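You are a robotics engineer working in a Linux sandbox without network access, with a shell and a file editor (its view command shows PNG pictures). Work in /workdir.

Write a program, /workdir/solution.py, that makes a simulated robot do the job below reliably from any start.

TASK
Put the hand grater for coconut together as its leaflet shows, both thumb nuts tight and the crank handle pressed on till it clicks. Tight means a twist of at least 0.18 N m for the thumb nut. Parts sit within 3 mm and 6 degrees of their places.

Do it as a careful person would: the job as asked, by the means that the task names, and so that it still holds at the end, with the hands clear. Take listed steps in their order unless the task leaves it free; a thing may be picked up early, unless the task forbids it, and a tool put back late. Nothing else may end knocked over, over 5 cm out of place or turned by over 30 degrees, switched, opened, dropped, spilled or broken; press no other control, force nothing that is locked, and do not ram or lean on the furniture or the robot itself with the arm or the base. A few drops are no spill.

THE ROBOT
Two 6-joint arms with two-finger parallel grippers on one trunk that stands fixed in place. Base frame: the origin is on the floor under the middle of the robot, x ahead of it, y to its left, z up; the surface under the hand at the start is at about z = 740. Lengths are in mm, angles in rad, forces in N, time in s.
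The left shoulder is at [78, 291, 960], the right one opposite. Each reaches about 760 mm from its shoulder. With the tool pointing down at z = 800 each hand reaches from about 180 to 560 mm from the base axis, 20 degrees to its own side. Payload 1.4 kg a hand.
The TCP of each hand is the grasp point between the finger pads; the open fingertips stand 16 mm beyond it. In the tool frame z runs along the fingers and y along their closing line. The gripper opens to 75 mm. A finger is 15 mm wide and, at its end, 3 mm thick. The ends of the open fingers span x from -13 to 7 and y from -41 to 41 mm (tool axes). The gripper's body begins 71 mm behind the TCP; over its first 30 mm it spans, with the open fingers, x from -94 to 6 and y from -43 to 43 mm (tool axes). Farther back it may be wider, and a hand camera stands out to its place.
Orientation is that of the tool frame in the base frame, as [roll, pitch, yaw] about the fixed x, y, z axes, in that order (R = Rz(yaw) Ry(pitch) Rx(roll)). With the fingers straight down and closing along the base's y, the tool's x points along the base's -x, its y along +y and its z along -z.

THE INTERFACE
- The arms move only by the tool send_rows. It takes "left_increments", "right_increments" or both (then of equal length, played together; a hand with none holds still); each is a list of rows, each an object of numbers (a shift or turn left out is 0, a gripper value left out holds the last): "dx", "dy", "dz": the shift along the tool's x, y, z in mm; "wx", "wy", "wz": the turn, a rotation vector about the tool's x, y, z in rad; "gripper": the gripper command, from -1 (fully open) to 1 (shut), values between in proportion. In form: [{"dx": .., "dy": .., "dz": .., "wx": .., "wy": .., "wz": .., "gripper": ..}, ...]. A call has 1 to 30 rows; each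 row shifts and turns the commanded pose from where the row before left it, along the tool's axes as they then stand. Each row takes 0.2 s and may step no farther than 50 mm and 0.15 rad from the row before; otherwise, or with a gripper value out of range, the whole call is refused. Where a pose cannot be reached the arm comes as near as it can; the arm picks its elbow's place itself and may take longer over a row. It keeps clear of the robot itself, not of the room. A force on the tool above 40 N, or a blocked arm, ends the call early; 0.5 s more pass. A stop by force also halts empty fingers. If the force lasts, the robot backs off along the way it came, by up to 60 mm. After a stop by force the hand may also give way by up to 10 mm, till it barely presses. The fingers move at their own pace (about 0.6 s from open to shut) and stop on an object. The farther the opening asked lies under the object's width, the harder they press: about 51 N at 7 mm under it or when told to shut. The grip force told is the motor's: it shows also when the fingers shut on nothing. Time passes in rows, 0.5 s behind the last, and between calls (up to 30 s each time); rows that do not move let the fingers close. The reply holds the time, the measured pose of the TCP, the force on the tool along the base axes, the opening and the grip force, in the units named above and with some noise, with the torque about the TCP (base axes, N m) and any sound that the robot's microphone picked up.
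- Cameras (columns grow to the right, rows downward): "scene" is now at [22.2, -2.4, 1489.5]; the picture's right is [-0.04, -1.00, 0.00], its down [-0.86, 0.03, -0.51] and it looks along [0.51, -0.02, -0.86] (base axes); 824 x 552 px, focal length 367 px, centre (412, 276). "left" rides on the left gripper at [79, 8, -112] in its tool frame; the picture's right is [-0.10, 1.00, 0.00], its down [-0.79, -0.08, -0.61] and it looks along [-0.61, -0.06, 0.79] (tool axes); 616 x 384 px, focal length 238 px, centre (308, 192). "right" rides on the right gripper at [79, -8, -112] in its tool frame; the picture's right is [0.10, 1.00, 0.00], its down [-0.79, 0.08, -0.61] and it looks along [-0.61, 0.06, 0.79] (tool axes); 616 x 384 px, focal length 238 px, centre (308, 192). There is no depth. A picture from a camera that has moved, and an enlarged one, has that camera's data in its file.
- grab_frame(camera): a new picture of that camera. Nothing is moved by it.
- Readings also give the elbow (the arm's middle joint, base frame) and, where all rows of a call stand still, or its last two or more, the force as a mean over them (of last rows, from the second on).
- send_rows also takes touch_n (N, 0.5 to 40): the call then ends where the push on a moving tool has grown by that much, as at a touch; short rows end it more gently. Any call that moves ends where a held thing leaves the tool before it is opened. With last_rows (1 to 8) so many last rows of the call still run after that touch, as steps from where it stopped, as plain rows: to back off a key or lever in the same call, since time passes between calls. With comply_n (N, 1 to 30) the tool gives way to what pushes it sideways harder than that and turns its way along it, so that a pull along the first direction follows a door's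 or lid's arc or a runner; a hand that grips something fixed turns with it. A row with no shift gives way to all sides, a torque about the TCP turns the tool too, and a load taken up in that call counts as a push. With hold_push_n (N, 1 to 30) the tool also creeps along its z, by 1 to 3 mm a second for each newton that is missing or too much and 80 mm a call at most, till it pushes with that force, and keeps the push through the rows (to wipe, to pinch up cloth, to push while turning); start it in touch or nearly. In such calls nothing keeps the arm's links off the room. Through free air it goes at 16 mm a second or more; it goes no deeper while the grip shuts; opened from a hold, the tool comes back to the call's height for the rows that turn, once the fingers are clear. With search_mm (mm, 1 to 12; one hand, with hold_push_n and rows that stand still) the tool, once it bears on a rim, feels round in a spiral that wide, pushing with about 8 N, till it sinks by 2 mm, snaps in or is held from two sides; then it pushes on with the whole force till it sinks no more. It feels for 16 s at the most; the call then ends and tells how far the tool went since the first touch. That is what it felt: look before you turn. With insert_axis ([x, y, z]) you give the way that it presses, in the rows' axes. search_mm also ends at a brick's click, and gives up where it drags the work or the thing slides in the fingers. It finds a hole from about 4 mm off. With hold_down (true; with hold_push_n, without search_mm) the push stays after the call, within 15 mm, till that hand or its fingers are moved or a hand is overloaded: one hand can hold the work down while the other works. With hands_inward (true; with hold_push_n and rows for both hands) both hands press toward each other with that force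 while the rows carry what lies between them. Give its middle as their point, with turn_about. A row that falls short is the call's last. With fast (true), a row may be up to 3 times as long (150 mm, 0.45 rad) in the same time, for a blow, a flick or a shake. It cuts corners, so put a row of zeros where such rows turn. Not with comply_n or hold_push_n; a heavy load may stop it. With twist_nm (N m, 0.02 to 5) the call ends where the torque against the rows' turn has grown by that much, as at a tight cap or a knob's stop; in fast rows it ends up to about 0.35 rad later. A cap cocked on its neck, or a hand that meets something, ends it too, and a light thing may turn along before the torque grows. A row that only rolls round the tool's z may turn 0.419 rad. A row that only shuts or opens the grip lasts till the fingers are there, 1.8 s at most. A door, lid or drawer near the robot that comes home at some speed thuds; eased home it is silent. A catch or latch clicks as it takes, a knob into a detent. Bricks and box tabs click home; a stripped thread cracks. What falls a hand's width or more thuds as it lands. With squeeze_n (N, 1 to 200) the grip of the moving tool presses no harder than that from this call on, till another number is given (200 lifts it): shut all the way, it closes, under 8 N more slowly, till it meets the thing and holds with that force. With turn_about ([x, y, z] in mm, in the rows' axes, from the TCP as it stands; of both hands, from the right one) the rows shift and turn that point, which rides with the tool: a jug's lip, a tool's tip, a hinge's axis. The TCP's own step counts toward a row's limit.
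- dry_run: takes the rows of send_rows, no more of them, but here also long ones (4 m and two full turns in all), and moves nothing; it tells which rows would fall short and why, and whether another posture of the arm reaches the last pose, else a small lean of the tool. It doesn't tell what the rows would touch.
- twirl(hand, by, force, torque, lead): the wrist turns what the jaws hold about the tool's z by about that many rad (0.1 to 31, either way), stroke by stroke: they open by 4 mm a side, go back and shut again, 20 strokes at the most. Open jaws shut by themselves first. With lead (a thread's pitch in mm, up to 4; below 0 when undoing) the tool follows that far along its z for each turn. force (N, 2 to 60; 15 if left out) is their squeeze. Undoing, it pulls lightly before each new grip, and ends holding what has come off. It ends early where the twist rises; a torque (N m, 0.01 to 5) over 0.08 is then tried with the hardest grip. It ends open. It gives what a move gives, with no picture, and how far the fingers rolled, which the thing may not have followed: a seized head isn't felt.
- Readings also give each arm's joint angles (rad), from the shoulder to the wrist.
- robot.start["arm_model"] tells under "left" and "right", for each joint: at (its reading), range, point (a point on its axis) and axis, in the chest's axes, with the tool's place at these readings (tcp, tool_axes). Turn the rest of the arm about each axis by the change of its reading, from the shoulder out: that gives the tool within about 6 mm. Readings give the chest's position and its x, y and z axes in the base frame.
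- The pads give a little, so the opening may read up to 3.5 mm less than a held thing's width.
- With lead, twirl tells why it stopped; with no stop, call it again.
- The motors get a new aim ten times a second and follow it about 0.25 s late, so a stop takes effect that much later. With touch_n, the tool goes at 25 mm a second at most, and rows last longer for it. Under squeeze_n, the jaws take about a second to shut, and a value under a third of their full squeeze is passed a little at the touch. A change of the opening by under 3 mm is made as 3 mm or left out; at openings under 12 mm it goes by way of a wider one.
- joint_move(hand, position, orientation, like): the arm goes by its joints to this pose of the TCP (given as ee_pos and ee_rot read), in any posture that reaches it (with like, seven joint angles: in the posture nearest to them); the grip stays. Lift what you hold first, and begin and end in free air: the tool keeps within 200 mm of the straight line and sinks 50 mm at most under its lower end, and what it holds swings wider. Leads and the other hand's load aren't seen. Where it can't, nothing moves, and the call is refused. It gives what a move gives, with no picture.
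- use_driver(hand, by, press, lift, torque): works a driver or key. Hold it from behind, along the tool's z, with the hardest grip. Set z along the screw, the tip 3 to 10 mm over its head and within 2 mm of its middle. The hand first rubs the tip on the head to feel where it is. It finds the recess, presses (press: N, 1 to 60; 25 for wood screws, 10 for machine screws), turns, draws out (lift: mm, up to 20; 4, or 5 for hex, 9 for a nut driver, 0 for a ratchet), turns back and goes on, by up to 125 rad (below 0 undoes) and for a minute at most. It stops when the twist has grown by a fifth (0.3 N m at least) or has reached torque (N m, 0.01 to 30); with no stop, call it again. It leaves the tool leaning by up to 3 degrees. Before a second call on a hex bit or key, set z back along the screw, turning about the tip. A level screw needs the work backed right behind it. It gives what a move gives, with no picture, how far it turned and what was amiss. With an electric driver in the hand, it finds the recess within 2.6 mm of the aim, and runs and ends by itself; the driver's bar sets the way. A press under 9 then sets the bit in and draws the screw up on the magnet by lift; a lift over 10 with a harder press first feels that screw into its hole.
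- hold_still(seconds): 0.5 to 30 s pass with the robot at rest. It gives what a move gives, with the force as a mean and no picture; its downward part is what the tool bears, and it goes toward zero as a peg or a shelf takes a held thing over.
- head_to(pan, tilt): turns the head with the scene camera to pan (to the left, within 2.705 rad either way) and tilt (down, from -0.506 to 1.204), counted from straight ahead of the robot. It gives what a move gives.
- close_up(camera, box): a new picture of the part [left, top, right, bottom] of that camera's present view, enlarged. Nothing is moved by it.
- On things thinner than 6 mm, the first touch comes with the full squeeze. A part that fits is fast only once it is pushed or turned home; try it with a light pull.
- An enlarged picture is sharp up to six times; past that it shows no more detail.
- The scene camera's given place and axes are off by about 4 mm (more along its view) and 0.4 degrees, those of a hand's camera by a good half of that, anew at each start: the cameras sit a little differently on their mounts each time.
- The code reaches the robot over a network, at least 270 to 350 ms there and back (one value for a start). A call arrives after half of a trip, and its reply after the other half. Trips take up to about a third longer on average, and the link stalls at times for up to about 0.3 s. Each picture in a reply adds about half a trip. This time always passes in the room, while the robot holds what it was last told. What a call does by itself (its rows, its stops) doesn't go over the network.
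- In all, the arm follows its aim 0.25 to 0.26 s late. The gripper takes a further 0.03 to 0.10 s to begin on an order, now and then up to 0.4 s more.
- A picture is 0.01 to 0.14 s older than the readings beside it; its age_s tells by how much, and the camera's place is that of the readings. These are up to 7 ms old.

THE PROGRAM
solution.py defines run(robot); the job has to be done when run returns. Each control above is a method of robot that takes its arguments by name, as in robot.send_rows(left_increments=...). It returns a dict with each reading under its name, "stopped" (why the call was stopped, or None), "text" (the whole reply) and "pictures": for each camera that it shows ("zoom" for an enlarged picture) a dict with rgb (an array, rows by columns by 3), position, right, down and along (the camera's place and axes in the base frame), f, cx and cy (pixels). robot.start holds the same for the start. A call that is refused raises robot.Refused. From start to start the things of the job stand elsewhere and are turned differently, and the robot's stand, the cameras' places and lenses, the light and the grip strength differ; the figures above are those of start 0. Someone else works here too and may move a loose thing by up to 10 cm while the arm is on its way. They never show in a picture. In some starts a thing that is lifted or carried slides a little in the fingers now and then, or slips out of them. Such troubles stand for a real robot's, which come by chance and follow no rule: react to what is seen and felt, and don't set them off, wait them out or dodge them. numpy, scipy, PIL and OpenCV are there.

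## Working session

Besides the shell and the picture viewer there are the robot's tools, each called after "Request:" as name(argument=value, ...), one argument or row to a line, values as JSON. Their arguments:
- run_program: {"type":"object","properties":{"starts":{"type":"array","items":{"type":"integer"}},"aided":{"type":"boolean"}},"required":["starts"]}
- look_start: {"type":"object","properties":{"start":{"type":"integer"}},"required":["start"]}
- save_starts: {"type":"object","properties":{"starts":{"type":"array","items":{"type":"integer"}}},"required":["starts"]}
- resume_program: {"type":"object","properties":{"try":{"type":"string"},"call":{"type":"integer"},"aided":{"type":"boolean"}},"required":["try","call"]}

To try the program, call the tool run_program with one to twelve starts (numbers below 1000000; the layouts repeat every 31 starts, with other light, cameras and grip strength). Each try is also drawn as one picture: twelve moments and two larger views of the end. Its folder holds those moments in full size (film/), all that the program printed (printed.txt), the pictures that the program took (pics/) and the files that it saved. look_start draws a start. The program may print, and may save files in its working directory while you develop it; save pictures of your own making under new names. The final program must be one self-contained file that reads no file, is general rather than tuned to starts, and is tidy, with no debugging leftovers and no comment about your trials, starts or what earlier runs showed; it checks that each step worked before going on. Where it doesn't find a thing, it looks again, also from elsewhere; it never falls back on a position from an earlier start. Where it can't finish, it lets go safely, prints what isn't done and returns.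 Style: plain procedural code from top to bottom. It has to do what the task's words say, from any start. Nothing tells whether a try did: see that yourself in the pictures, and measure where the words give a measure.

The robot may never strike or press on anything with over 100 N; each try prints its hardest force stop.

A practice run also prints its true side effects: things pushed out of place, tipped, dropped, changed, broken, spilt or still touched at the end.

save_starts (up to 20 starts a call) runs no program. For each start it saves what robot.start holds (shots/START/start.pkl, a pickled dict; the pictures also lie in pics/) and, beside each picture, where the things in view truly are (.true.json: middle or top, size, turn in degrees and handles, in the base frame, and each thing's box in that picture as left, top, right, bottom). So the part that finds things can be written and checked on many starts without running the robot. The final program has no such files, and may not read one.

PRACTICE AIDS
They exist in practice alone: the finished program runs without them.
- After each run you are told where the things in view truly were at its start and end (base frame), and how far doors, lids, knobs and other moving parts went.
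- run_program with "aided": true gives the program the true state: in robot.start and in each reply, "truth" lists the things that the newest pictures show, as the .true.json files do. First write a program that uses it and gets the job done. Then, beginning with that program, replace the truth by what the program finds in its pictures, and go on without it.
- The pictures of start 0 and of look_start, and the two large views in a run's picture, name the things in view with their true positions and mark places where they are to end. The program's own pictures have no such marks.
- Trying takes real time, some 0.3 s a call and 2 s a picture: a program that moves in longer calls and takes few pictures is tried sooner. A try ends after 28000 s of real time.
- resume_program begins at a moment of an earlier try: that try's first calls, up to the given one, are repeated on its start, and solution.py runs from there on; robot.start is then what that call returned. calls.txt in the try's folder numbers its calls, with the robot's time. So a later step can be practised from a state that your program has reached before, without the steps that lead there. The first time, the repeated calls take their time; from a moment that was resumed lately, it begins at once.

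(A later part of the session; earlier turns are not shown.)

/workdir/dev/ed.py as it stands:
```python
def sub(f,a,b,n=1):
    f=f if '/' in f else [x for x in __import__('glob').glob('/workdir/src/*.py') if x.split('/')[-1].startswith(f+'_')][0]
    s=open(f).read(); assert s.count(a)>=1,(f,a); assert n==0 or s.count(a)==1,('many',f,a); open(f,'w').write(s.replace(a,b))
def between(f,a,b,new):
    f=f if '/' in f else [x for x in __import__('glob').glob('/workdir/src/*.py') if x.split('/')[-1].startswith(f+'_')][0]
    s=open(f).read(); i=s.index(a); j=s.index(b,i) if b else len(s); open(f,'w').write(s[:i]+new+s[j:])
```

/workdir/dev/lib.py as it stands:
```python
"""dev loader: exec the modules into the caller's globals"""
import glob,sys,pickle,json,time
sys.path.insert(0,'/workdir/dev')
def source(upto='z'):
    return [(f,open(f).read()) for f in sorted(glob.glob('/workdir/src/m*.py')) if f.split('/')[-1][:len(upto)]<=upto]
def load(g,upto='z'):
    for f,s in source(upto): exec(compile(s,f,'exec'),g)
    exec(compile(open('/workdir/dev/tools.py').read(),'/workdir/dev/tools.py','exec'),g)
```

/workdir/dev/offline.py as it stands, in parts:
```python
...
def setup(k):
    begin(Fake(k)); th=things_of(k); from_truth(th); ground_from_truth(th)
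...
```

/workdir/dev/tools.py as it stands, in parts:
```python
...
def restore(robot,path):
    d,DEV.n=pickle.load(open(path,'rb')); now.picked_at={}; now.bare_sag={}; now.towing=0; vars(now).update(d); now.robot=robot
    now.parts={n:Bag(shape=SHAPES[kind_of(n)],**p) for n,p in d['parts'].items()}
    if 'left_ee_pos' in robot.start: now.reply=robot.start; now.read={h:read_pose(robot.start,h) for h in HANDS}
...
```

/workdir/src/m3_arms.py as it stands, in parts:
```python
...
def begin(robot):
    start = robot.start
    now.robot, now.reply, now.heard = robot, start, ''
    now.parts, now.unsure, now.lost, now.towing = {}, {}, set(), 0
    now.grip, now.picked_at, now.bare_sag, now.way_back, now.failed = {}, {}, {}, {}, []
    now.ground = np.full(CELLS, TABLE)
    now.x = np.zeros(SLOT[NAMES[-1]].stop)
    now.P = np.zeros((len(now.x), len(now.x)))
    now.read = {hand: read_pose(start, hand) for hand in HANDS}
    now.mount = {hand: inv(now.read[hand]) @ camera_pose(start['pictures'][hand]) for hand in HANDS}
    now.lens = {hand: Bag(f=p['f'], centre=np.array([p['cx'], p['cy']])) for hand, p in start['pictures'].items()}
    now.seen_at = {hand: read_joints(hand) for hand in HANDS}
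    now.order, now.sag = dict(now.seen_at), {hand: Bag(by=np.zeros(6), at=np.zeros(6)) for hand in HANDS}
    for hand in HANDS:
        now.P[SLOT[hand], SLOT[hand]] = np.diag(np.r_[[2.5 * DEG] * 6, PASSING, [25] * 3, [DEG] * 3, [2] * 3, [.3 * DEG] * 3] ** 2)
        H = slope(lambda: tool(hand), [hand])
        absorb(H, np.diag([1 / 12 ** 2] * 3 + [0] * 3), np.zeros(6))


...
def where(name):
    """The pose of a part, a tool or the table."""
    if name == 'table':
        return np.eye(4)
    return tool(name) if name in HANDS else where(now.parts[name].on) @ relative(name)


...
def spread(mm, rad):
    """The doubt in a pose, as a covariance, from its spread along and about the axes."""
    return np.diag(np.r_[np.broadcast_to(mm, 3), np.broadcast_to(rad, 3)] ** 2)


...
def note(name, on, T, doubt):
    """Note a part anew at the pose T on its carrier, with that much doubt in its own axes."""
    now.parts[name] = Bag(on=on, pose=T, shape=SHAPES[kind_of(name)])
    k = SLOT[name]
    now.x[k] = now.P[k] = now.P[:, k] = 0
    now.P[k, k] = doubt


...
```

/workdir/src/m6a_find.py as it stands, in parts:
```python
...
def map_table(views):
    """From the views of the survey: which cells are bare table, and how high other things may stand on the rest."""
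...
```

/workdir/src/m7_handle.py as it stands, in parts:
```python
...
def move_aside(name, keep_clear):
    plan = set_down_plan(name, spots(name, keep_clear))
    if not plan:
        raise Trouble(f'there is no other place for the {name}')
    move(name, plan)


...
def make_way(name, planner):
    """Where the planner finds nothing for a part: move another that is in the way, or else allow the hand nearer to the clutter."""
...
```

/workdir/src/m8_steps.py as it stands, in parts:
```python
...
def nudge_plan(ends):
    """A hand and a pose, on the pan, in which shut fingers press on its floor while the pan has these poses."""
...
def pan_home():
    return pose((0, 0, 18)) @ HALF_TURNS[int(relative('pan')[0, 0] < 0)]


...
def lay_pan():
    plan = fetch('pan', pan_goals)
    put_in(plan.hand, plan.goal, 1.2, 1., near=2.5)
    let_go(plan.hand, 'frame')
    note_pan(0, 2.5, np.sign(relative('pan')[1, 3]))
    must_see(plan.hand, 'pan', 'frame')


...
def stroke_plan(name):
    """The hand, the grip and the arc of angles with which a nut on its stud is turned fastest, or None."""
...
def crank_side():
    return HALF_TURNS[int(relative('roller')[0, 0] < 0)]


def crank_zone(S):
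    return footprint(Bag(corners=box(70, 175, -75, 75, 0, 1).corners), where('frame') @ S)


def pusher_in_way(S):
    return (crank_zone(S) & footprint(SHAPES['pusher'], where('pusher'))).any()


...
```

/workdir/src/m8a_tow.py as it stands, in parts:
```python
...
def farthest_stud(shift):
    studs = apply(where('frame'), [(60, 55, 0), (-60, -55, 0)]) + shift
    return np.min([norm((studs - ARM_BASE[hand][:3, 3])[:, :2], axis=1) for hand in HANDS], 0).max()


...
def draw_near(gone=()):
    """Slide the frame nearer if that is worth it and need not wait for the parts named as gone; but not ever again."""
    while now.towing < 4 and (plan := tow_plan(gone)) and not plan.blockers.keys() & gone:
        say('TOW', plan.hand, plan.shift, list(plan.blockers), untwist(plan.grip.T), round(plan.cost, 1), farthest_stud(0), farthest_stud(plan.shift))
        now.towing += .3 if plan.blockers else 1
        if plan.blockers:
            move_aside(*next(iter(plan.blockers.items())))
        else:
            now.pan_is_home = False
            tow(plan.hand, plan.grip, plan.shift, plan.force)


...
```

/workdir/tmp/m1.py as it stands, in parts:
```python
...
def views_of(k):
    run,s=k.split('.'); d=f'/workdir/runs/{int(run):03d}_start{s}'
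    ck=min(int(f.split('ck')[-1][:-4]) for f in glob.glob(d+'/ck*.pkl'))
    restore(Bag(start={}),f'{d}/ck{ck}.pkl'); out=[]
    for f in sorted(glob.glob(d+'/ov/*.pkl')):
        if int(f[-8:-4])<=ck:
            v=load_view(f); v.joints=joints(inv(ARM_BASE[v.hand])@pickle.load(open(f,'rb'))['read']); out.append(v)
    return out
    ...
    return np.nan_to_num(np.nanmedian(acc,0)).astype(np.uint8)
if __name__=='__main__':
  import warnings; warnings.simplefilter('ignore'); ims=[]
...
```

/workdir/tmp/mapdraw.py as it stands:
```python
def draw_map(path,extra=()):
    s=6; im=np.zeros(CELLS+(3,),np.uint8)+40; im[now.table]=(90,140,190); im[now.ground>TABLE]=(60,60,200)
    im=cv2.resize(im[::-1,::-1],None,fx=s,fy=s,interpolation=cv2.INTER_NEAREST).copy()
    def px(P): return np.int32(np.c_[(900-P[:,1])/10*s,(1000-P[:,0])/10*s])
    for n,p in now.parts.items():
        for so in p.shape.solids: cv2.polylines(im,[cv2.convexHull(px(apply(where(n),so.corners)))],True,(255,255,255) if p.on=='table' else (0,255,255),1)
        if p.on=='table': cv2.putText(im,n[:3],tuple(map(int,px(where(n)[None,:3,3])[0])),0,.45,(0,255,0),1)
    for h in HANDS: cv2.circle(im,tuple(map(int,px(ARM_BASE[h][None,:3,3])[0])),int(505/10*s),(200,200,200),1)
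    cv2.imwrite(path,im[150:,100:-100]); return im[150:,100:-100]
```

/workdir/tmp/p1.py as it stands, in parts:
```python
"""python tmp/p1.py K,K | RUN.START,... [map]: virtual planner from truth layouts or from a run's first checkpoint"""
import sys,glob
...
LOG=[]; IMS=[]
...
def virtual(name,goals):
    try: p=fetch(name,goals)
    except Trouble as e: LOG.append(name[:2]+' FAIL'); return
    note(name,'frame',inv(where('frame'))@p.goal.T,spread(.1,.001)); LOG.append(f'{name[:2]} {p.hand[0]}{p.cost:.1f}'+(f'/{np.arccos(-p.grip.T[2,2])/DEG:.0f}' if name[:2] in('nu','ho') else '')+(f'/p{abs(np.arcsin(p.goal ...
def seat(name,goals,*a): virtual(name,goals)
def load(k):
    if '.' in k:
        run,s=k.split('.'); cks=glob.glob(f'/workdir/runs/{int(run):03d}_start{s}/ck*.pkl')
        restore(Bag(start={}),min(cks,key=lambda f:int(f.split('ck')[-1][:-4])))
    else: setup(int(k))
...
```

```bash
cd /workdir; cat src/m6_plan.py src/m6a_find.py | head -c 29900
```

```text
# ---------------------------------------------------------------- choosing hands and grips

def grips_at(point, closing, width, opening, tilts=range(-60, 61, 10), down=(0, 0, -1), cost=0., beyond=0., aside=2., fits=True, slack=10.):
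    """Grips that close on a point of a part along a line, either way round, tilted about that line.

    A grip that does not fit is only good for moving the part about on the table. To let go, the fingers open by slack.
    """
    found = []
    for y in (np.array(closing, float), -np.array(closing, float)):
        for tilt in tilts:
            z = rot(y * tilt * DEG) @ down
            found.append(Bag(T=axes(np.cross(y, z), y, z, point) @ pose((aside, 0, -beyond)), width=width, opening=opening,
                             cost=cost + (tilt / 60) ** 2, fits=fits, loose=width + slack))
    return found


def spins(axis, step):
    return [pose(w=np.array(axis) * a * DEG) for a in range(0, 360, step)]


def spun(grips, turns):
    return [Bag(**{**vars(grip), 'T': S @ grip.T}) for S in turns for grip in grips]


HALF_TURNS = spins(UP, 180)
GRIPS = dict(
    pan=spun(sum([grips_at((x, 63.7, 29), (0, 1, 0), 2.6, 16, tilts=range(-40, 41, 10), cost=abs(x) / 80, slack=30)
                  for x in (0, 22, -22)]
                 + [grips_at((46.7, y, 27), (1, 0, 0), 2.6, 16, cost=.5, slack=16) for y in (0, 46, -46)], []), HALF_TURNS),
    block=spun(grips_at((0, 14, 33), (1, 0, 0), 23, 42)
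               + grips_at((0, 12, 11), (1, 0, 0), 23, 42, (-50, -40, 40, 50), UP, 2., fits=False)
               + grips_at((-10, 0, 24), (0, 1, 0), 40, 58, (-90, -50, -40, 40, 50, 90), cost=1., beyond=8, fits=False)
               + grips_at((0, 12, 24), (1, 0, 0), 23, 42, (-90, 90), fits=False), HALF_TURNS)
    + grips_at((0, 0, 26), (0, 1, 0), 40, 58, cost=1., aside=5.5, fits=False),
    roller=spun(grips_at((2, 0, 0), (0, 1, 0), 46, 70, tilts=range(-45, 46, 15)), spins((1, 0, 0), 15)),
    hopper=grips_at((0, 0, 36), (0, 1, 0), 56, 75) + grips_at((0, 0, 36), (1, 0, 0), 66, 75, cost=.3),
    nut=spun(grips_at((0, 0, 21), (0, 1, 0), 26, 42, tilts=range(-45, 46, 15)), spins(UP, 15)[:12])
    + grips_at((0, 0, 21), (0, 1, 0), 26, 42, range(-80, 81, 10), cost=1., beyond=10, aside=1., fits=False)
    + spun(grips_at((0, 0, 5), (0, 1, 0), 15.6, 32, (-50, 50), UP, 1., 13, 1., False), spins(UP, 30)[:6]),
    crank=sum([grips_at((21.7, 0, -28), (1, 0, 0), 6.6, 26, range(-40, 41, 10), (0, s, 0), beyond=8)
               + grips_at((50, 0, -55), (0, 0, 1), 20.4, 40, range(-45, 46, 15), (0, s, 0), 1., 10, fits=False) for s in (1, -1)], []),
    pusher=spun(grips_at((0, 0, 73), (0, 1, 0), 30, 54, tilts=range(-60, 61, 15)), spins(UP, 15)[:12])
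    + spun(grips_at((0, 0, 73), (0, 1, 0), 30, 54, (-85, 85), fits=False), spins(UP, 90)[:2]),
    frame=spun(sum([grips_at((60, y, 112), (1, 0, 0), 16, 36) for y in (-50, 50)], []), HALF_TURNS))
AHEAD = 45.


def backed(T, d):
    return T @ pose((0, 0, -d))


def pick_poses(T):
    """The poses that a pick with the tool at T goes through."""
    return [T, backed(T, AHEAD / 2), backed(T, AHEAD), shifted(T, UP * 35)]


def strain(hand, stacks, push=None):
    """A cost for how near the joints come to their limits in these poses; endless if too near."""
    room = np.min([joint_room(hand, T, push) for T in stacks], 0)
    return np.where(room > .04, 1.5 * np.exp(-np.abs(room) / .12), np.inf)


def crowding(poses, opening, things):
    """A cost for how near the gripper comes to things in these poses; endless if too near."""
    least = np.inf
    for T in poses:
        least = min(least, hand_room(T, opening, things))
        if least < 1.5:
            return np.inf
    return 1.5 * np.exp(-least / 3)


def put_poses(goal, grip):
    T = goal.T @ grip.T
    return [T, shifted(T, goal.above / 2), backed(T, 30)]


def over_table(T, grip):
    """Whether the gripper stays over the table when it takes a part at T with that grip."""
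    return apply(T @ grip.T, gripper_shape(grip.opening).corners)[:, 2].min() > TABLE + 2.5


def take_costs(hand, take):
    """What it costs in strain and lean to pick with the tool at each of a stack of poses."""
    corners = apply(take, np.array([(x, s * y, z) for s in (1, -1) for x, y, z in (
        (109., 29, -96), (109, 29, -139), (-98, 34, -215), (-97, 46, -61), (12, 46, -61))]))
    room = np.minimum(corners[..., 2] - TABLE, off_platform(corners)).min(-1)
    return np.where(room < 2, np.inf, strain(hand, pick_poses(take)) + 1 + take[..., 2, 2] + 2 * np.exp(-np.abs(room) / 12))


def put_costs(grips, goals, hands):
    """What it costs in strain and lean to put a part down: for each hand, goal and grip."""
    put = np.array([goal.T for goal in goals])[:, None] @ np.array([grip.T for grip in grips])
    above = np.array([goal.above for goal in goals])[:, None]
    costs = np.array([strain(hand, [put, shifted(put, above), backed(put, 30)]) for hand in hands])
    if goals[0].push:
        costs += [strain(hand, [put], -unit(above) * goals[0].push) for hand in hands]
    own = [grip.cost if grip.fits or goals[0].on == 'table' else np.inf for grip in grips]
    return costs + 1 + put[..., 2, 2] + own + np.array([[goal.cost] for goal in goals])


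def choose(name, goals, start=None, patience=300):
    """The best hand, grip and goal to take a part from its pose, or from start, to one of the goals, or None."""
    hands, grips, things, best = HANDS, GRIPS[kind_of(name)], obstacles([name]), None
    at_start, checks, holder = {}, 0, now.parts[name].on
    if not goals:
        return None
    if holder in HANDS and start is None:
        hands, grips, at_start = [holder], [Bag(**{**vars(now.grip[holder]), 'T': inv(relative(name))})], {0: 0}
    start = where(name) if start is None else start
    take = start @ np.array([grip.T for grip in grips])
    costs = put_costs(grips, goals, hands) + (0 if at_start else np.array([take_costs(hand, take) for hand in hands])[:, None])
    for hand, T in now.failed:
        if hand in hands:
            costs[hands.index(hand)] += [.8 * (gap(T, S) @ np.array([1, 100]) < 50) for S in take]
    for index in np.argsort(costs, axis=None):
        h, k, g = np.unravel_index(index, costs.shape)
        if costs[h, k, g] >= (best.cost - .15 if best else np.inf) or checks > patience:
            break
        if g not in at_start:
            at_start[g] = crowding(pick_poses(take[g])[:3], grips[g].opening, things + [(now.parts[name].shape, start)])
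        cost = costs[h, k, g] + at_start[g]
        if cost < (best.cost if best else np.inf):
            checks += 1
            cost += crowding(put_poses(goals[k], grips[g]), grips[g].loose, things)
            if cost < (best.cost if best else np.inf):
                best = Bag(hand=hands[h], grip=grips[g], goal=goals[k], cost=cost)
    return best


def goal_on(on, T, above, cost=0., push=0.):
    """A place for a part on the frame or the table, and where it is brought first, in that carrier's axes."""
    S = where(on)
    return Bag(on=on, pose=T, T=S @ T, above=S[:3, :3] @ above, way=-unit(np.array(above, float)), far=norm(above),
               cost=cost, push=push)


def footprint(body, T, grow=0):
    """The cells under a body at T."""
    cells = np.zeros(CELLS, np.uint8)
    corners = (apply(T, body.corners)[:, 1::-1] - CORNER[::-1]) / CELL - .5
    cv2.fillConvexPoly(cells, cv2.convexHull(np.int32(corners * 16)), 1, shift=4)
    return cv2.dilate(cells, np.ones((2 * grow + 1,) * 2)) > 0


def elbow_room(things, keep_clear):
    """For each cell, how far off the table's edge, the clutter, the things and the cells to keep clear are."""
    free = (now.ground <= TABLE) & ~np.any([footprint(*thing) for thing in things] + [~now.table | keep_clear], 0)
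    return cv2.distanceTransform(np.uint8(free), cv2.DIST_L2, 5) * CELL


def lies_as(name):
    """The way of lying that is nearest to how a part lies, or lay before it was picked up."""
    on = now.parts[name].on
    T = now.picked_at[on] @ relative(name) if on in HANDS else where(name)
    return max(OUTLINES[kind_of(name)], key=lambda sort: rot(sort.rest)[2] @ T[2, :3])


def spots(name, keep_clear=False, sort=None):
    """Places on the table for a part, off the cells to keep clear."""
    body, sort, found = now.parts[name].shape, sort or lies_as(name), []
    room = elbow_room(obstacles([name]), keep_clear)
    start, middle = resting(kind_of(name), sort), apply(where(name), sort.core) * (1, 1, 0)
    places = np.stack(np.meshgrid(np.arange(200, 700, 20), np.arange(-700, 701, 20), [0]), -1).reshape(-1, 3)
    places = places[(room[cell_of(places)] > 20) & (np.hypot(places[:, 0] - 60, np.abs(places[:, 1]) - 300) < 560)]
    for turn in spins(UP, 20):
        least = room[cell_of(apply(turn @ start, body.dots[::3]) + places[:, None])].min(1)
        found += [goal_on('table', shifted(turn @ start, p), UP * 30, 4 * np.exp(-free / 20) + norm(p - middle) / 500)
                  for p, free in zip(places, least) if free > 0]
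    return found


def set_down_plan(name, places):
    """The best plan to set a part down on one of the cheapest places, or a few others, at which it has room."""
    places, things = sorted(places, key=lambda place: place.cost), obstacles([name])
    return choose(name, [place for place in places[:150] + places[150::1 + len(places) // 150]
                         if room_for(now.parts[name].shape, shifted(place.T, UP * 12), things, 10.) > 7])


def relay(name, goals, sort=None):
    """A plan that sets a part down where it can be taken anew for one of the goals, or None."""
    grips, things = GRIPS[kind_of(name)], obstacles([name])
    G, places = np.array([grip.T for grip in grips]), goals and spots(name, sort=sort)
    if not places:
        return None
    S, ends = min(places, key=lambda place: place.cost).T, put_costs(grips, goals, HANDS)
    for g in np.flatnonzero(np.isfinite(ends.min((0, 1)))):
        if not over_table(S, grips[g]):
            ends[:, :, g] = np.inf
    for h, g in zip(*np.nonzero(np.isfinite(ends.min(1)))):
        k = ends[h, :, g].argmin()
        ends[h, :, g] += crowding(put_poses(goals[k], grips[g]), grips[g].loose, things)
    ends = ends.min(1)
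    useful = np.argsort(ends.min(0))[:24]
    take = np.array([place.T for place in places])[:, None] @ G[useful]
    again = np.min([take_costs(hand, take) + ends[h, useful] for h, hand in enumerate(HANDS)], (0, 2))
    for place, cost in zip(places, again):
        place.cost += cost
    places = [place for place in places if place.cost < np.inf]
    for _ in range(12):
        plan = set_down_plan(name, places)
        if not plan or choose(name, goals, start=plan.goal.T):
            return plan
        places = [place for place in places if gap(place.T, plan.goal.T) @ np.array([1, 80]) > 60]
    return None


def turn_up(name):
    """A plan that lays a tipped part down so that it can be set upright from there, or None."""
    first, *tipped = OUTLINES[kind_of(name)]
    upright = sorted(spots(name, sort=first), key=lambda place: place.cost)[:600:8]
    plan = next(filter(None, (relay(name, upright, sort) for sort in tipped[:2])), None)
    return plan or where(name)[2, 2] < -.9 and set_down_plan(name, spots(name, sort=tipped[:2][-1]))
# ---------------------------------------------------------------- finding parts in a picture

def outline(core, radius, step, turns, merit, rest=(0, 0, 0)):
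    """How a part that lies in one way is searched for: a disc that shows its paint, the steps, and the merit of a find."""
    return Bag(core=np.array(core, float), radius=radius, step=step, turns=turns, merit=merit, rest=np.array(rest) * DEG)


# For each kind, first the way in which it is laid out, then the ways in which it may lie after a slip.
OUTLINES = dict(
    frame=[outline((0, 0, 18), 60, 10., range(0, 180, 6), .6)],
    hopper=[outline((0, 0, 3), 54, 6., range(0, 180, 6), .54)],
    pan=[outline((0, 0, 20), 36, 6., range(0, 180, 6), .61)],
    roller=[outline((0, 0, 0), 14, 4., range(0, 360, 6), .5)],
    crank=[outline((12, 0, 0), 6, 2.5, range(0, 360, 8), .62, (turn, 0, 0)) for turn in (88, -88)],
    block=[outline((0, 0, 18), 9, 2.5, range(0, 180, 10), .54), outline((0, 0, 14), 7, 2.5, range(0, 360, 10), .55, (90, 0, 0)),
           outline((0, 0, 9), 7, 2.5, range(0, 360, 10), .55, (0, 90, 0)), outline((0, 0, 12), 8, 2.5, range(0, 180, 10), .62, (180, 0, 0))],
    nut=[outline((0, 0, 18), 6, 2.5, range(0, 360, step), merit, (0, turn, 0))
         for turn, step, merit in ((0, 360, .58), (69, 15, .58), (90, 15, .58), (180, 360, .63))],
    pusher=[outline((0, 0, 50), 20, 3.5, range(0, 180, 12), .59)]
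    + [outline((0, 0, 26), 18, 3.5, range(0, 360, 10), .59, rest) for rest in ((83.6, 0, 0), (0, 81.8, 0))])
WOOD = PAINTS.index('wood')


def ring(radius, count=8):
    t = np.arange(count) * 2 * np.pi / count
    return np.c_[np.cos(t), np.sin(t), np.zeros(count)] * radius


def resting(kind, sort):
    """The pose of a part that lies on the table in that way, with its core over the origin."""
    T = pose(w=sort.rest)
    return shifted(T, apply(T, sort.core) * (-1, -1, 0) + UP * (TABLE - apply(T, SHAPES[kind].corners)[:, 2].min()))


def masked(view, covers):
    """The pixels that these solids hide."""
    mask = np.zeros(view.rgb.shape[:2], np.uint8)
    for solids, T, _ in covers:
        for C in (apply(T, s.corners) for s in solids):
            if C[:, 2].min() > 1:
                cv2.fillConvexPoly(mask, cv2.convexHull(np.int32(project(view, C).clip(-9999, 9999))), 1)
    return mask > 0


def in_sight(view, unhidden, C):
    """Which of the points C (camera axes) show in a view, and their pixels."""
    u = project(view, C)
    return (C[..., 2] > 20) & (u > 0).all(-1) & (u < np.array(unhidden.shape[::-1]) - 1).all(-1) & pixels(unhidden[None], 0, u), u


def gripper_pixels(view):
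    mask = masked(view, [view.gripper])
    mask[int(.7 * len(mask)):, int(.3 * mask.shape[1]):int(.74 * mask.shape[1])] = True
    return mask


def unhidden(view):
    """The pixels that show neither the gripper nor a known part."""
    return ~morph(masked(view, covers_in(view)) | gripper_pixels(view), cv2.MORPH_DILATE, 3)


def sightings(view, kind, sort):
    """Poses on the table at which a wide view may show a part of that kind, with their scores, best first."""
    body, T = SHAPES[kind], resting(kind, sort)
    back, free, paint = inv(camera(view.hand)), unhidden(view), PAINTS.index(body.solids[0].paint)
    core, reach = apply(T, sort.core), norm(apply(T, body.corners)[:, :2], axis=1).max()
    places = np.stack(np.meshgrid(np.arange(60, 820, sort.step), np.arange(-820, 820, sort.step), [0]), -1).reshape(-1, 3)
    C = apply(back, places + core)
    places = places[in_sight(view, free, C)[0] & (norm(C, axis=1) < 620)]
    promise = np.ones(len(places))
    for points, layer, least in ((core + ring(sort.radius), paint, .7), (UP * TABLE + ring(reach + 12, 16), WOOD, .3)):
        shows, u = in_sight(view, free, apply(back, places[:, None] + points))
        share = np.sum(shows & pixels(view.paints, layer, u), 1) / np.maximum(shows.sum(1), .6 * len(points))
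        places, promise = places[share >= least], (promise * share)[share >= least]
    busy = np.min([cv2.GaussianBlur(edges * free, (0, 0), 9) for edges in edge_maps(view)], 0)
    promise *= pixels(busy[None], 0, project(view, apply(back, places + core))) if paint == WOOD else 1
    scale = min(1, 620 / (sort.step * view.f))
    small, found = shrunk(view, scale), []
    for _ in range(12 if paint == WOOD else 5):
        if not promise.any():
            break
        patch = norm(places - places[promise.argmax()], axis=1) < 40 + reach / 4
        P, promise = places[patch & (promise > 0)], promise * ~patch
        for angle in sort.turns:
            S = pose(w=UP * angle * DEG) @ T
            points = edge_points(small, body, back @ shifted(S, P.mean(0)), [], 2.)
            few = slice(None, None, 1 + len(points.u) // 70)
            if len(points.u) < 10:
                continue
            C = apply(back @ S, points.P[few]) + (P @ back[:3, :3].T)[:, None]
            shows, u = in_sight(view, free, C)
            n, side = points.n[few], np.round(np.arctan2(points.n[few, 1], points.n[few, 0]) * 8 / np.pi).astype(int) % 8
            inside, outside = [pixels(view.paints, points.paint[few], u + k * n / scale) for k in (-2, 2.5)]
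            score = pixels(edge_maps(small), side, project(small, C)) * (.4 + .6 * inside)
            score *= 1 - .6 * (outside & points.rim[few] & (points.paint[few] != WOOD))
            score = np.sum(score * shows, 1) / np.maximum(shows.sum(1), .8 * len(n))
            found += [Bag(T=shifted(S, P[k]), score=score[k], sort=sort) for k in np.argsort(-score)[:2]]
    best = []
    for one in sorted(found, key=lambda one: -one.score):
        if len(best) < 6 and all(gap(one.T, b.T) @ np.array([1, 50]) > 25 for b in best):
            best.append(one)
    return best


def share_in_sight(view, name):
    """How much of a part's edges would show in a view if its own solids alone hid them."""
    body, T = now.parts[name].shape, inv(camera(view.hand)) @ where(name)
    C = apply(T, body.dots)
    shows, u = in_sight(view, np.ones(view.rgb.shape[:2], bool), C)
    for solids, S, _ in covers_in(view, name):
        shows &= ~hidden(solids, apply(inv(S), C), inv(S)[:3, 3], 0)
    return shows.mean()


def merit_of(name, fit):
    """How surely a fit shows that part: by its edges, its paint within them, and other paint around them."""
    if not fit or not fit.good:
        return 0
    body, view, points = now.parts[name].shape, fit.view, fit.points
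    paint = body.solids[0].paint
    paints = {s.paint for s in body.solids} | ({'steel'} if paint == 'black' else set())
    within = masked(view, [(body.solids, fit.T, 0)])
    inner = morph(within, cv2.MORPH_ERODE, 3) & ~masked(view, [view.gripper])
    filled = view.paints[[PAINTS.index(p) for p in paints]].any(0)[inner].sum() / max(inner.sum(), 1)
    beside = (points.u + (3 + view.f / 200) * points.n)[points.rim]
    beside = beside[~pixels((within | masked(view, covers_in(view, name)))[None], 0, beside)]
    alike = pixels(view.paints, PAINTS.index(paint), beside) & ~pixels(view.paints, WOOD, beside)
    return fit.quality * filled * (1 - alike.sum() / max(len(beside), 1) * (.15 if paint in ('steel', 'red') else .8))


def try_sighting(view, name, T, sort):
    """Note a part as it was sighted, along that line of sight, and measure it in an enlarged view."""
    note(name, 'table', T, flat_spread(T, 60, 1.5 / len(sort.turns) if len(sort.turns) > 1 else .01))
    sight = unit(apply(inv(T), camera(view.hand)[:3, 3]) - sort.core)
    A = (np.eye(3) - np.outer(sight, sight)) @ np.c_[np.eye(3), np.cross(sort.core, np.eye(3))] / (.5 * sort.step)
    absorb(slope(lambda: inv(camera(view.hand)) @ where(name), [view.hand, name]), A.T @ A, np.zeros(6))
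    fit = measure(view, name)
    return merit_of(name, fit) * (share_in_sight(view, name) > .8)


def spot(wide, name, sorts):
    """Look for a part that is not noted yet: try its best sightings, the best also turned, and keep what fits best."""
    before, best = (now.x, now.P), None
    seen = [sightings(wide, kind_of(name), sort)[:4 if len(sorts) == 1 else 2] for sort in sorts]
    least = max([.33] + [.8 * one.score for one in sum(seen, [])])
    for one in [one for one in sum(seen, []) if one.score > least] + [None]:
        if one is None:
            if not best or len(best.sort.turns) == 1:
                break
            core = apply(best.part.pose, best.sort.core)
            one = Bag(T=shifted(pose(w=UP * best.sort.turns.stop / 2 * DEG) @ shifted(best.part.pose, -core), core), sort=best.sort)
        now.x, now.P = before[0].copy(), before[1].copy()
        merit = try_sighting(photo(wide.hand, apply(one.T, SHAPES[kind_of(name)].corners)), name, one.T, one.sort)
        part = now.parts.pop(name)
        say('sighting', name, round(merit, 2), level(one.T), one.sort.rest / DEG)
        if merit - one.sort.merit > (best.lead if best else 0):
            best = Bag(lead=merit - one.sort.merit, state=(now.x, now.P), part=part, sort=one.sort)
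    now.x, now.P = best.state if best else before
    if best:
        now.parts[name] = best.part
        now.unsure[name] = camera(wide.hand)[:3, 3]
    return bool(best)


def confirm(wide, name):
    """Look at a newly found part from a second place; it is forgotten if it is not there."""
    eye = camera(wide.hand)[:3, 3]
    if norm(eye - now.unsure[name]) > 60 and norm(eye - where(name)[:3, 3]) < 560 and share_in_sight(wide, name) > .85:
        view = photo(wide.hand, apply(where(name), now.parts[name].shape.corners))
        fit = measure(view, name, leeway(name))
        merit = merit_of(name, fit)
        say('confirm', name, round(merit, 2))
        del now.unsure[name]
        if merit < OUTLINES[kind_of(name)][0].merit - .1:
            del now.parts[name]


def missing():
    return sorted((name for name in NAMES if name not in now.parts), key=lambda name: list(OUTLINES).index(kind_of(name)))


def search(hand, tipped=False):
    """From where the hand is: tie its camera to the known parts, confirm the new ones and look for the missing ones."""
    look(hand)
    wide = now.view
    if not now.parts or any(fit and fit.good for name, fit in now.fits.items() if now.parts[name].on != hand):
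        for name in list(now.unsure):
            confirm(wide, name)
        in_vain = set()
        for name in missing():
            sorts = OUTLINES[kind_of(name)]
            if kind_of(name) not in in_vain and not spot(wide, name, sorts if tipped else sorts[:1]):
                in_vain.add(kind_of(name))
    return wide


def hull(points):
    """The cells within the hull of points that are given in cells, column first."""
    return cv2.fillConvexPoly(np.zeros(CELLS, np.uint8), cv2.convexHull(np.int32(np.round(points))), 1) > 0


def morph(cells, how, size):
    return cv2.morphologyEx(np.uint8(cells), how, np.ones((size, size))) > 0


def table_top(wooden, near):
    """The cells between the table's ends and behind its front edge, which the wooden cells near the parts show best."""
    angle = cv2.minAreaRect(np.float32(CELL_MIDDLES[wooden & near, :2]))[2] * DEG
    along, depth = sorted(np.moveaxis((CELL_MIDDLES @ rot(UP * angle))[..., :2], 2, 0), key=lambda side: -np.ptp(side[wooden]))
    depth = depth * np.sign(depth[wooden & near].mean())
    return (depth > depth[wooden & near].min() + 5) & (along > along[wooden].min() + 5) & (along < along[wooden].max() - 5)


def map_table(views):
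    """From the views of the survey: which cells are bare table, and how high other things may stand on the rest."""
    shown, bare = np.zeros(CELLS), np.zeros(CELLS)
    for view in views:
        steady = now.x[SLOT[view.hand]]
        back = inv(ARM_BASE[view.hand] @ twist(steady[12:18]) @ chain(view.joints + steady[:6]) @ mount(view.hand))
        parts = masked(view, [(part.shape.solids, back @ where(name), 0) for name, part in now.parts.items()])
        covered = morph(parts | gripper_pixels(view), cv2.MORPH_DILATE, 7)
        plain = view.paints[WOOD] & (norm(np.gradient(view.image[..., 0]), axis=0) < .065)
        C = apply(back, CELL_MIDDLES)
        shows, u = in_sight(view, ~covered, C)
        shows &= norm(C, axis=-1) < 750
        shown += shows
        bare += shows & pixels(morph(plain | covered, cv2.MORPH_ERODE, 5)[None], 0, u)
    under = np.any([footprint(part.shape, where(name), 1) for name, part in now.parts.items()], 0)
    clear = under | (bare >= np.maximum(1, .35 * shown))
    between = hull(np.argwhere(under)[:, ::-1])
    top = table_top(morph(clear, cv2.MORPH_OPEN, 6) | under, morph(between, cv2.MORPH_DILATE, 31))
    clutter = morph(morph(top & ~clear, cv2.MORPH_CLOSE, 3) & ~under, cv2.MORPH_OPEN, 3)
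    now.ground = TABLE + clutter * np.clip(1.5 * CELL * cv2.distanceTransform(np.uint8(clutter), cv2.DIST_L2, 5), 80, 200)
    beside = top & morph(between, cv2.MORPH_DILATE, 25) & morph(bare >= np.maximum(2, .7 * shown), cv2.MORPH_CLOSE, 3)
    now.table = (between | beside) & ~clutter


# ---------------------------------------------------------------- surveying the table

def viewpoint(hand, inward, out, roll):
    """A pose high over the table: turned inward and rolled by these angles, and near (0) or far (1)."""
    side = 1 if hand == 'right' else -1
    return ARM_BASE[hand] @ chain([side * inward * DEG, .1 + .28 * out, 1.55 - .28 * out, 1.44, 0, side * roll * DEG])


def viewpoints():
    return [(hand, viewpoint(hand, inward, out, roll)) for hand in HANDS
            for inward in (-25, 0, 25, 50) for out in (0, 1) for roll in (-95, 0, 95)]


def look_from(hand, T):
    park(other(hand))
    travel(hand, T, None if held_by(hand) else 0)


def seen_well(hand, T, P):
    """How well the hand's camera would see points with the tool at T, from 0 to 1."""
    lens, C = now.lens[hand], apply(inv(T @ mount(hand)), P)
    u = np.abs(project(lens, C) - lens.centre * (1, .72)) / lens.centre
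    behind_hand = (project(lens, C)[..., 1] > lens.centre[1] * (.72 + 1.6 * u[..., 0])) & (u[..., 0] < .5)
    return ((C[..., 2] > 20) & (u < (.88, .6)).all(-1) & ~behind_hand) * np.clip((600 - norm(C, axis=-1)) / 200, 0, 1)


def survey(first=(), near=None):
    """Look from the given places, then from those that show most of what is still wanted, till all parts are sure."""
    places, views, first, seen, hand = viewpoints(), [], list(first), np.zeros(CELLS), None
    while first or missing() or now.unsure:
        if len(views) > 24:
            raise Trouble(f"the {' and '.join(missing() + list(now.unsure))} cannot be found")
        if first:
            hand, T = first.pop(0)
        else:
            known = np.array([where(name)[:3, 3] for name in now.parts] if near is None else [near]).reshape(-1, 3)
            off = norm(CELL_MIDDLES[:, :, None, :2] - known[:, :2], axis=-1).min(-1, initial=600)
            wanted = (np.exp(-(off / 150) ** 2) + .01) * .3 ** seen * bool(missing())

            def gain(place):
                sure = sum(seen_well(*place, where(name)[:3, 3]) for name, eye in now.unsure.items()
                           if norm((place[1] @ mount(place[0]))[:3, 3] - eye) > 80)
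                return (np.sum(wanted * seen_well(*place, CELL_MIDDLES)) / (wanted.sum() + 1e-9) + sure / 3) * (1 if place[0] == hand else .8)

            hand, T = places.pop(int(np.argmax([gain(place) for place in places])))
        look_from(hand, T)
        views.append(search(hand, tipped=near is not None or len(views) > 14))
        seen += seen_well(hand, T, CELL_MIDDLES)
        say('view', hand, 'missing', missing(), 'unsure', list(now.unsure))
    return views
```

```bash
cd /workdir; tail -n 22 src/m6a_find.py; cat dev/dims.py dev/offline.py dev/full.py dev/exp.py
```

```text
    places, views, first, seen, hand = viewpoints(), [], list(first), np.zeros(CELLS), None
    while first or missing() or now.unsure:
        if len(views) > 24:
            raise Trouble(f"the {' and '.join(missing() + list(now.unsure))} cannot be found")
        if first:
            hand, T = first.pop(0)
        else:
            known = np.array([where(name)[:3, 3] for name in now.parts] if near is None else [near]).reshape(-1, 3)
            off = norm(CELL_MIDDLES[:, :, None, :2] - known[:, :2], axis=-1).min(-1, initial=600)
            wanted = (np.exp(-(off / 150) ** 2) + .01) * .3 ** seen * bool(missing())

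            def gain(place):
                sure = sum(seen_well(*place, where(name)[:3, 3]) for name, eye in now.unsure.items()
                           if norm((place[1] @ mount(place[0]))[:3, 3] - eye) > 80)
                return (np.sum(wanted * seen_well(*place, CELL_MIDDLES)) / (wanted.sum() + 1e-9) + sure / 3) * (1 if place[0] == hand else .8)

            hand, T = places.pop(int(np.argmax([gain(place) for place in places])))
        look_from(hand, T)
        views.append(search(hand, tipped=near is not None or len(views) > 14))
        seen += seen_well(hand, T, CELL_MIDDLES)
        say('view', hand, 'missing', missing(), 'unsure', list(now.unsure))
    return views
"""refit part dimensions on saved views (ov/*.pkl)"""
import sys; sys.path.insert(0,'/workdir/dev'); import lib; lib.load(globals())
import glob
def load_view(path):
    d=pickle.load(open(path,'rb')); g=np.log(cv2.GaussianBlur(d['rgb'].astype(np.float32),(0,0),.7)+18)
    return Bag(hand=d['hand'],rgb=d['rgb'],f=d['f'],centre=d['centre'],edges=None,C=d['C'],parts=d['parts'],good=d['good'],path=path,opening=d['opening'],mount=d['mount'],
      image=np.dstack([g.mean(2),1.6*(g[...,0]-g[...,1]),1.2*(g[...,2]-g[...,1])]),paints=paint_maps(d['rgb']),gripper=(finger_solids(d['opening']),inv(d['mount']),1.5))
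def covers(v,name): return [v.gripper]+[(SHAPES[kind_of(n)].solids,inv(v.C)@T,1.) for n,(on,T) in v.parts.items() if n!=name]
def fit_dims(views,name,make,par,steps,rounds=2,doubt=np.diag(np.r_[[1.5]*3,[.01]*3]**2),width=1.):
    Ts=[inv(v.C)@v.parts[name][1] for v in views]; cov=[covers(v,name) for v in views]
    def score(par):
        b=shape(make(**par)); tot=cnt=0
        for v,T,c in zip(views,Ts,cov):
            p=edge_points(v,b,T,c)
            if len(p.u)<12: continue
            o,s=edges_near(v,p,3); tot+=(s*np.exp(-.5*(o/width)**2)).max(1).sum(); cnt+=len(o)
        return tot/cnt
    for r in range(rounds):
        b=shape(make(**par))
        for i,v in enumerate(views):
            f=refine(v,b,Ts[i],Ts[i],doubt,cov[i])
            if f: Ts[i]=f.T
        for k,vals in steps.items():
            sc=[score({**par,k:par[k]+d}) for d in vals]; print(k,[f'{par[k]+d:.1f}:{s:.3f}' for d,s in zip(vals,sc)],flush=True); par[k]+=vals[int(np.argmax(sc))]
    return par,Ts
def small(v,s):
    if s>=1: return v
    rgb=cv2.resize(v.rgb,None,fx=s,fy=s,interpolation=cv2.INTER_AREA); g=np.log(cv2.GaussianBlur(rgb.astype(np.float32),(0,0),.7)+18)
    return Bag(**{**vars(v),'rgb':rgb,'f':v.f*s,'centre':(v.centre+.5)*s-.5,'edges':None,'paints':paint_maps(rgb),'image':np.dstack([g.mean(2),1.6*(g[...,0]-g[...,1]),1.2*(g[...,2]-g[...,1])])})
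import sys; sys.path.insert(0,'/workdir/dev'); import lib; lib.load(globals())
import glob
def things_of(s):
    th={}
    for f in glob.glob(f'/workdir/shots/{s}/pics/*.true.json'):
        for t in json.load(open(f))['things']: th[(t['name'],tuple(t.get('centre',())))]=t
    return list(th.values())
class Fake:
    Refused=ValueError
    def __init__(s,k): s.start=pickle.load(open(f'/workdir/shots/{k}/start.pkl','rb'))
def setup(k):
    begin(Fake(k)); th=things_of(k); from_truth(th); ground_from_truth(th)
def label_image(view):
    """paint index per pixel by painter's order; -1 none"""
    lab=np.full(view.rgb.shape[:2],-1,np.int16); items=[]
    for n,p in now.parts.items():
        T=inv(camera(view.hand))@where(n)
        for s in p.shape.solids:
            C=apply(T,s.corners)
            if C[:,2].min()>20: items.append((norm(C.mean(0)),C,PAINTS.index(s.paint)+10*NAMES.index(n)))
    for s in view.gripper[0]: items.append((0,apply(view.gripper[1],s.corners),-2))
    for d,C,k in sorted(items,key=lambda i:-i[0]): cv2.fillConvexPoly(lab,cv2.convexHull(np.int32(np.clip(project(view,C),-5000,5000)*8)),int(k),shift=3)
    return lab
run0=run; persist0=persist; recover0=recover
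def persist(step,name):
    persist0(step,name); checkpoint(name); tell_truth()
def run(robot):
    DEV.aided=False
    guarded(run0,robot)
import sys,traceback; sys.path.insert(0,'/workdir/dev')
import lib; lib.load(globals()); wrap_dev()
def guarded(f,robot):
    try: f(robot)
    except Exception: say(traceback.format_exc()); print(traceback.format_exc()[-90:])
    finally: pickle.dump(DEV.log,open('log.pkl','wb'))
def show(p): say('PLAN',p.hand,f'cost {p.cost:.2f}','grip',untwist(p.grip.T),'goal',untwist(p.goal.pose))
def resume_all(robot,run,ck,first,last=None):
    restore(robot,f'/workdir/runs/{run}/ck{ck}.pkl'); DEV.aided=False
    names=[n for n,_ in STEPS]
    try:
        for n,step in STEPS[names.index(first):(names.index(last)+1 if last else None)]: persist(step,n); say('DONE',n)
    except Trouble as why: print(why)
    finish()
```

```bash
cd /workdir; python - <<'E'
import sys; sys.path.insert(0,'dev')
from ed import *
sub('m3',"now.parts, now.unsure, now.lost, now.towing = {}, {}, set(), 0","now.parts, now.unsure, now.lost, now.towing, now.pan_is_home = {}, {}, set(), 0, False")
sub('m8a','''"""Slide the frame nearer if that is worth it and need not wait for the parts named as gone; but not ever again."""''','''"""Slide the frame nearer, a few times at most, if that is worth it and none of the parts named as gone is in the way."""''')
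s=open('dev/tools.py').read().replace("now.towing=0; vars","now.towing=0; now.pan_is_home=False; vars"); open('dev/tools.py','w').write(s)
s=open('tmp/p1.py').read()
a=s.index('def load(k)'); b=s.index("if __name__")
s=s[:a]+'''def lay_pan(): virtual('pan',pan_goals)
def centre_pan():
    p=nudge_plan([where('pan'), where('frame') @ pan_home()]); LOG.append('n'+(f'{p.hand[0]}{p.cost:.1f}' if p else 'FAIL')); note('pan','frame',pan_home(),spread(.1,.001)); now.pan_is_home=True
exec(open('/workdir/tmp/m1.py').read().split("exec(open('/workdir/dev/dims.py').read())")[1].split('def ortho')[0])
exec(open('/workdir/dev/dims.py').read().split('import glob')[1].split('def covers')[0])
def load(k):
    if '.' in k: map_table(views_of(k))
    else: setup(int(k))
def whole():
    try:
        for n,step in STEPS[1:]:
            if 'nut' in n:
                if virtual(n,nut_goals):
                    p=stroke_plan(n) or make_way(n,lambda:stroke_plan(n)) or stroke_plan(n); LOG.append(f'[{p.hand[0]}{np.arccos(-p.grip.T[2,2])/DEG:.0f}/{p.first-p.last}]' if p else '[FAIL]')
            elif n=='crank':
                if pusher_in_way(crank_side()): move_aside('pusher', crank_zone(crank_side()))
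                virtual(n,crank_goals)
            else: step(n)
            if n=='roller':
                LOG.append(f'<{farthest_stud(0):.0f}>')
                if 'map' in sys.argv: IMS.append(draw_map('tmp/a.png'))
    except Trouble as e: LOG.append('FAIL '+str(e))
'''+s[b:]
open('tmp/p1.py','w').write(s)
E
(python tmp/m1.py 44.7,44.8,44.10,44.17,44.2,44.13 new; cp tmp/a.png tmp/b.png) & python tmp/p1.py 44.7,44.8,44.10,44.17; wait
```

```text
44.7 (hop l3) (blo l1) (rol l4) TOW r50 -150,15 673>526 pa r1.9/p8 nl0.5 bl l0.2 bl r1.5 (nut r3) TOW r40 -45,30 526>474 nr1.3 ro l1.9 <474> ho l0.2/10 nu r1.4/30 [l30/150] nu l1.9/30 [l10/150] cr r3.0 pu r3.1 11s
44.8 pa l4.1/p15 nl1.3 bl l1.5 bl r1.3 (rol l3) (nut r1) TOW r60 -150,0 619>485 nr1.3 ro l2.2 <485> ho l1.3/30 nu r0.9/15 [l30/150] nu r1.1/15 [l30/80] (pus r1) cr r1.2 pu r1.2 9s
44.10 pa l2.4/p15 nl0.5 bl l0.4 (blo l2) bl l0.6 ro l2.5 <518> ho l0.4/10 nu l1.3/30 [l30/150] nu l1.3/30 [l30/80] (pus l1) cr l1.5 pu l1.1 4s
44.17 pa l2.1/p15 nr0.5 bl r0.9 (blo l3) bl r0.7 ro r3.0 <465> ho l1.8/40 nu r0.8/0 [l30/150] nu r0.8/15 [r10/135] (pus r1) (cra r3) cr r1.3 pu r1.4 6s
```

View /workdir/tmp/b.png

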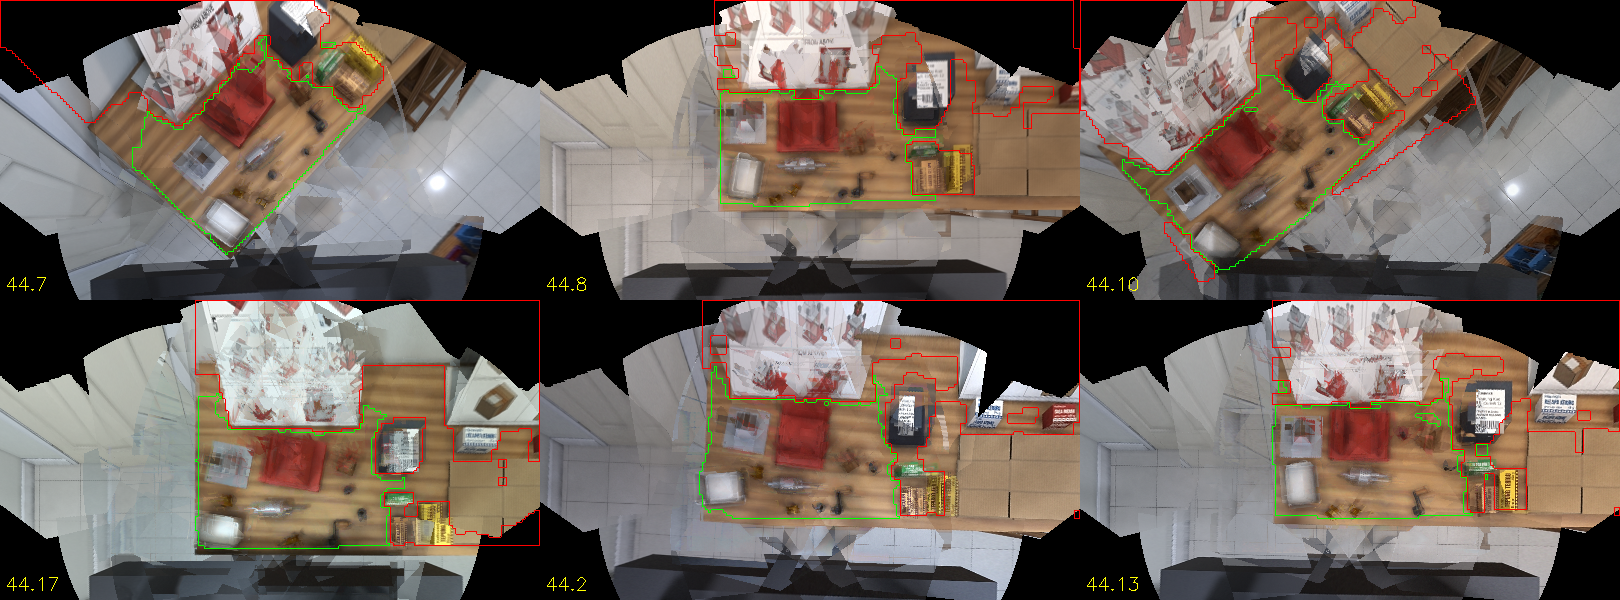

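```bash
cd /workdir; python tmp/p1.py 0,1,2,3,4,5,6,7,8,9 > tmp/o1.txt 2>&1 & python tmp/p1.py 10,11,12,13,14,15,16,17,18,19 > tmp/o2.txt 2>&1; wait; cat tmp/o1.txt tmp/o2.txt
```

```text
0 pa l1.5/p15 nr0.9 (rol r2) (pus l1) TOW r50 -105,-15 571>469 nr0.5 bl l0.5 bl r1.1 ro r1.3 <469> ho l0.9/30 nu r0.7/15 [r10/140] nu r1.3/30 [r10/140] cr r1.7 pu l1.4 6s
1 pa l1.6/p15 nl0.7 (blo l1) bl l0.6 (blo r2) bl r0.9 (rol r2) TOW l60 -105,-15 572>474 nl1.4 ro r2.3 <474> ho l0.4/20 nu r0.9/15 [l30/150] nu r0.9/15 [r10/130] (cra r2) cr r1.2 pu r1.3 11s
2 pa l1.6/p0 nl1.3 (blo l1) (rol r2) (nut r1) TOW l50 -120,15 590>474 nl0.5 bl l0.3 bl l0.5 ro r1.4 <474> ho l1.1/20 nu r0.6/0 [l10/140] nu r3.1/45 [l10/140] cr l1.2 pu r1.5 11s
3 pa r1.3/p0 nr0.8 bl r1.3 (blo r2) bl r2.0 (rol l2) (nut r1) TOW r60 -120,15 590>476 nr1.3 ro r1.6 <476> ho l2.9/50 nu r0.8/0 [r10/140] nu r1.2/15 [r10/130] cr r1.6 pu r1.2 12s
4 pa r2.0/p15 nr0.6 (rol r2) TOW r50 -75,0 546>471 nr0.5 bl r0.6 bl r0.3 ro r1.2 <471> ho r0.9/30 nu r0.4/0 [r30/140] nu r0.8/15 [r10/150] cr r1.0 pu r1.0 4s
5 pa l1.2/p8 nl0.8 (rol r2) (nut r1) TOW l50 -105,0 569>475 nl0.5 bl l0.4 (blo l2) bl l0.8 ro r1.3 <475> ho l1.2/20 nu l0.5/0 [l30/150] nu r0.8/15 [r10/120] cr r1.0 pu r1.6 9s
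6 pa l2.1/p15 nl0.7 (blo l1) bl l0.8 (blo l2) bl l1.4 (rol r2) TOW l60 -150,-15 619>491 nl1.4 ro r2.5 <491> ho l0.5/10 nu l1.1/15 [l30/150] nu r1.2/30 [l20/110] (pus r1) cr r1.3 pu r1.3 9s
7 (pan l1) (pan r1) (blo l1) (rol l2) (hop r4) (nut r1) TOW r50 -195,15 678>488 pa r1.3/p15 nl0.4 bl l0.3 bl l0.7 ro l2.4 <488> ho r1.7/40 nu r1.0/15 [l30/150] nu l1.8/30 [l20/100] cr r2.1 pu r2.9 43s
8 pa l4.1/p15 nl1.2 bl l1.2 bl r1.5 (rol r3) (nut r1) TOW r60 -150,0 621>487 nl1.3 ro r2.4 <487> ho l1.2/30 nu r0.8/15 [l30/150] nu r1.0/15 [r40/85] (pus r1) cr r1.0 pu r1.3 11s
9 pa l1.2/p8 nr0.5 bl r1.0 bl r0.9 (nut r1) ro r2.4 <497> ho l2.6/40 nu r0.9/15 [l30/140] nu r1.0/15 [r40/75] (cra r3) cr r1.3 pu r1.3 4s
10 pa l1.4/p15 nl0.5 (blo l1) bl l0.3 bl l0.7 ro l2.3 <507> ho l0.3/10 nu l0.6/0 [l30/150] nu l1.4/30 [l30/80] (pus l1) cr l1.2 pu l1.0 7s
11 pa l1.3/p8 nl0.7 bl l0.9 bl r1.6 (rol r2) (cra l2) TOW l60 -150,-45 622>470 nl1.3 ro r1.2 <470> ho l1.0/20 nu r1.0/0 [r10/130] nu r0.8/15 [l30/150] cr l1.7 pu r1.5 9s
12 pa l1.5/p8 nl0.6 bl l0.7 bl l2.0 (rol l2) TOW l60 -105,0 570>466 nl1.3 (nut l2) ro l1.1 <466> ho l2.0/40 nu l1.4/30 [l10/125] nu l1.2/15 [l10/150] cr l1.0 pu l1.1 7s
13 pa l3.7/p15 nr0.8 bl r0.9 bl l1.1 (rol r2) TOW r60 -120,0 581>472 nr1.3 ro r1.6 <472> ho l1.0/30 nu r1.0/15 [l30/150] nu r0.9/15 [r10/130] cr r1.1 pu r1.4 6s
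14 pa l1.4/p15 nl0.5 bl l2.0 bl l2.3 ro l1.2 <496> ho l0.5/0 nu l0.5/0 [l30/150] nu l1.2/15 [r70/70] cr l1.4 pu l1.5 3s
15 pa l1.3/p8 nl0.8 (blo l1) bl l0.9 (blo l2) bl r1.4 (rol l2) (nut r2) TOW r30 -180,0 623>471 nl1.3 ro l1.0 <471> ho l0.5/10 nu r0.8/15 [r10/125] nu r0.8/15 [l30/150] (cra l3) cr l1.6 pu r1.3 15s
16 pa l1.1/p8 nl0.5 (rol l3) TOW l50 -60,0 523>466 nl0.4 bl l1.6 bl l1.8 ro l1.2 <466> ho l0.3/0 nu l0.5/0 [l30/150] nu l1.4/30 [l10/150] cr l1.6 pu l1.0 5s
17 pa l2.0/p15 nr0.5 bl r1.2 (blo l3) bl l0.8 ro r3.1 <470> ho l1.5/30 nu r0.8/0 [l30/150] nu r0.8/15 [r40/85] (pus r1) (cra r3) cr r1.2 pu r1.5 6s
18 pa l1.3/p15 nl0.5 (rol l4) TOW l50 -60,0 528>469 nl0.4 bl l0.3 bl l0.3 (pus r2) ro l1.4 <469> ho l0.7/20 nu l0.4/0 [l30/150] nu l0.8/15 [l10/150] cr l1.3 (pus r2) pu l0.9 11s
19 pa r1.3/p0 nr0.7 bl r0.8 bl l1.6 (rol r2) TOW r60 -90,0 559>473 nr1.3 ro r1.2 <473> ho l1.8/40 nu r0.8/0 [r10/140] nu r0.9/15 [r10/130] cr r1.0 pu r1.2 6s
```

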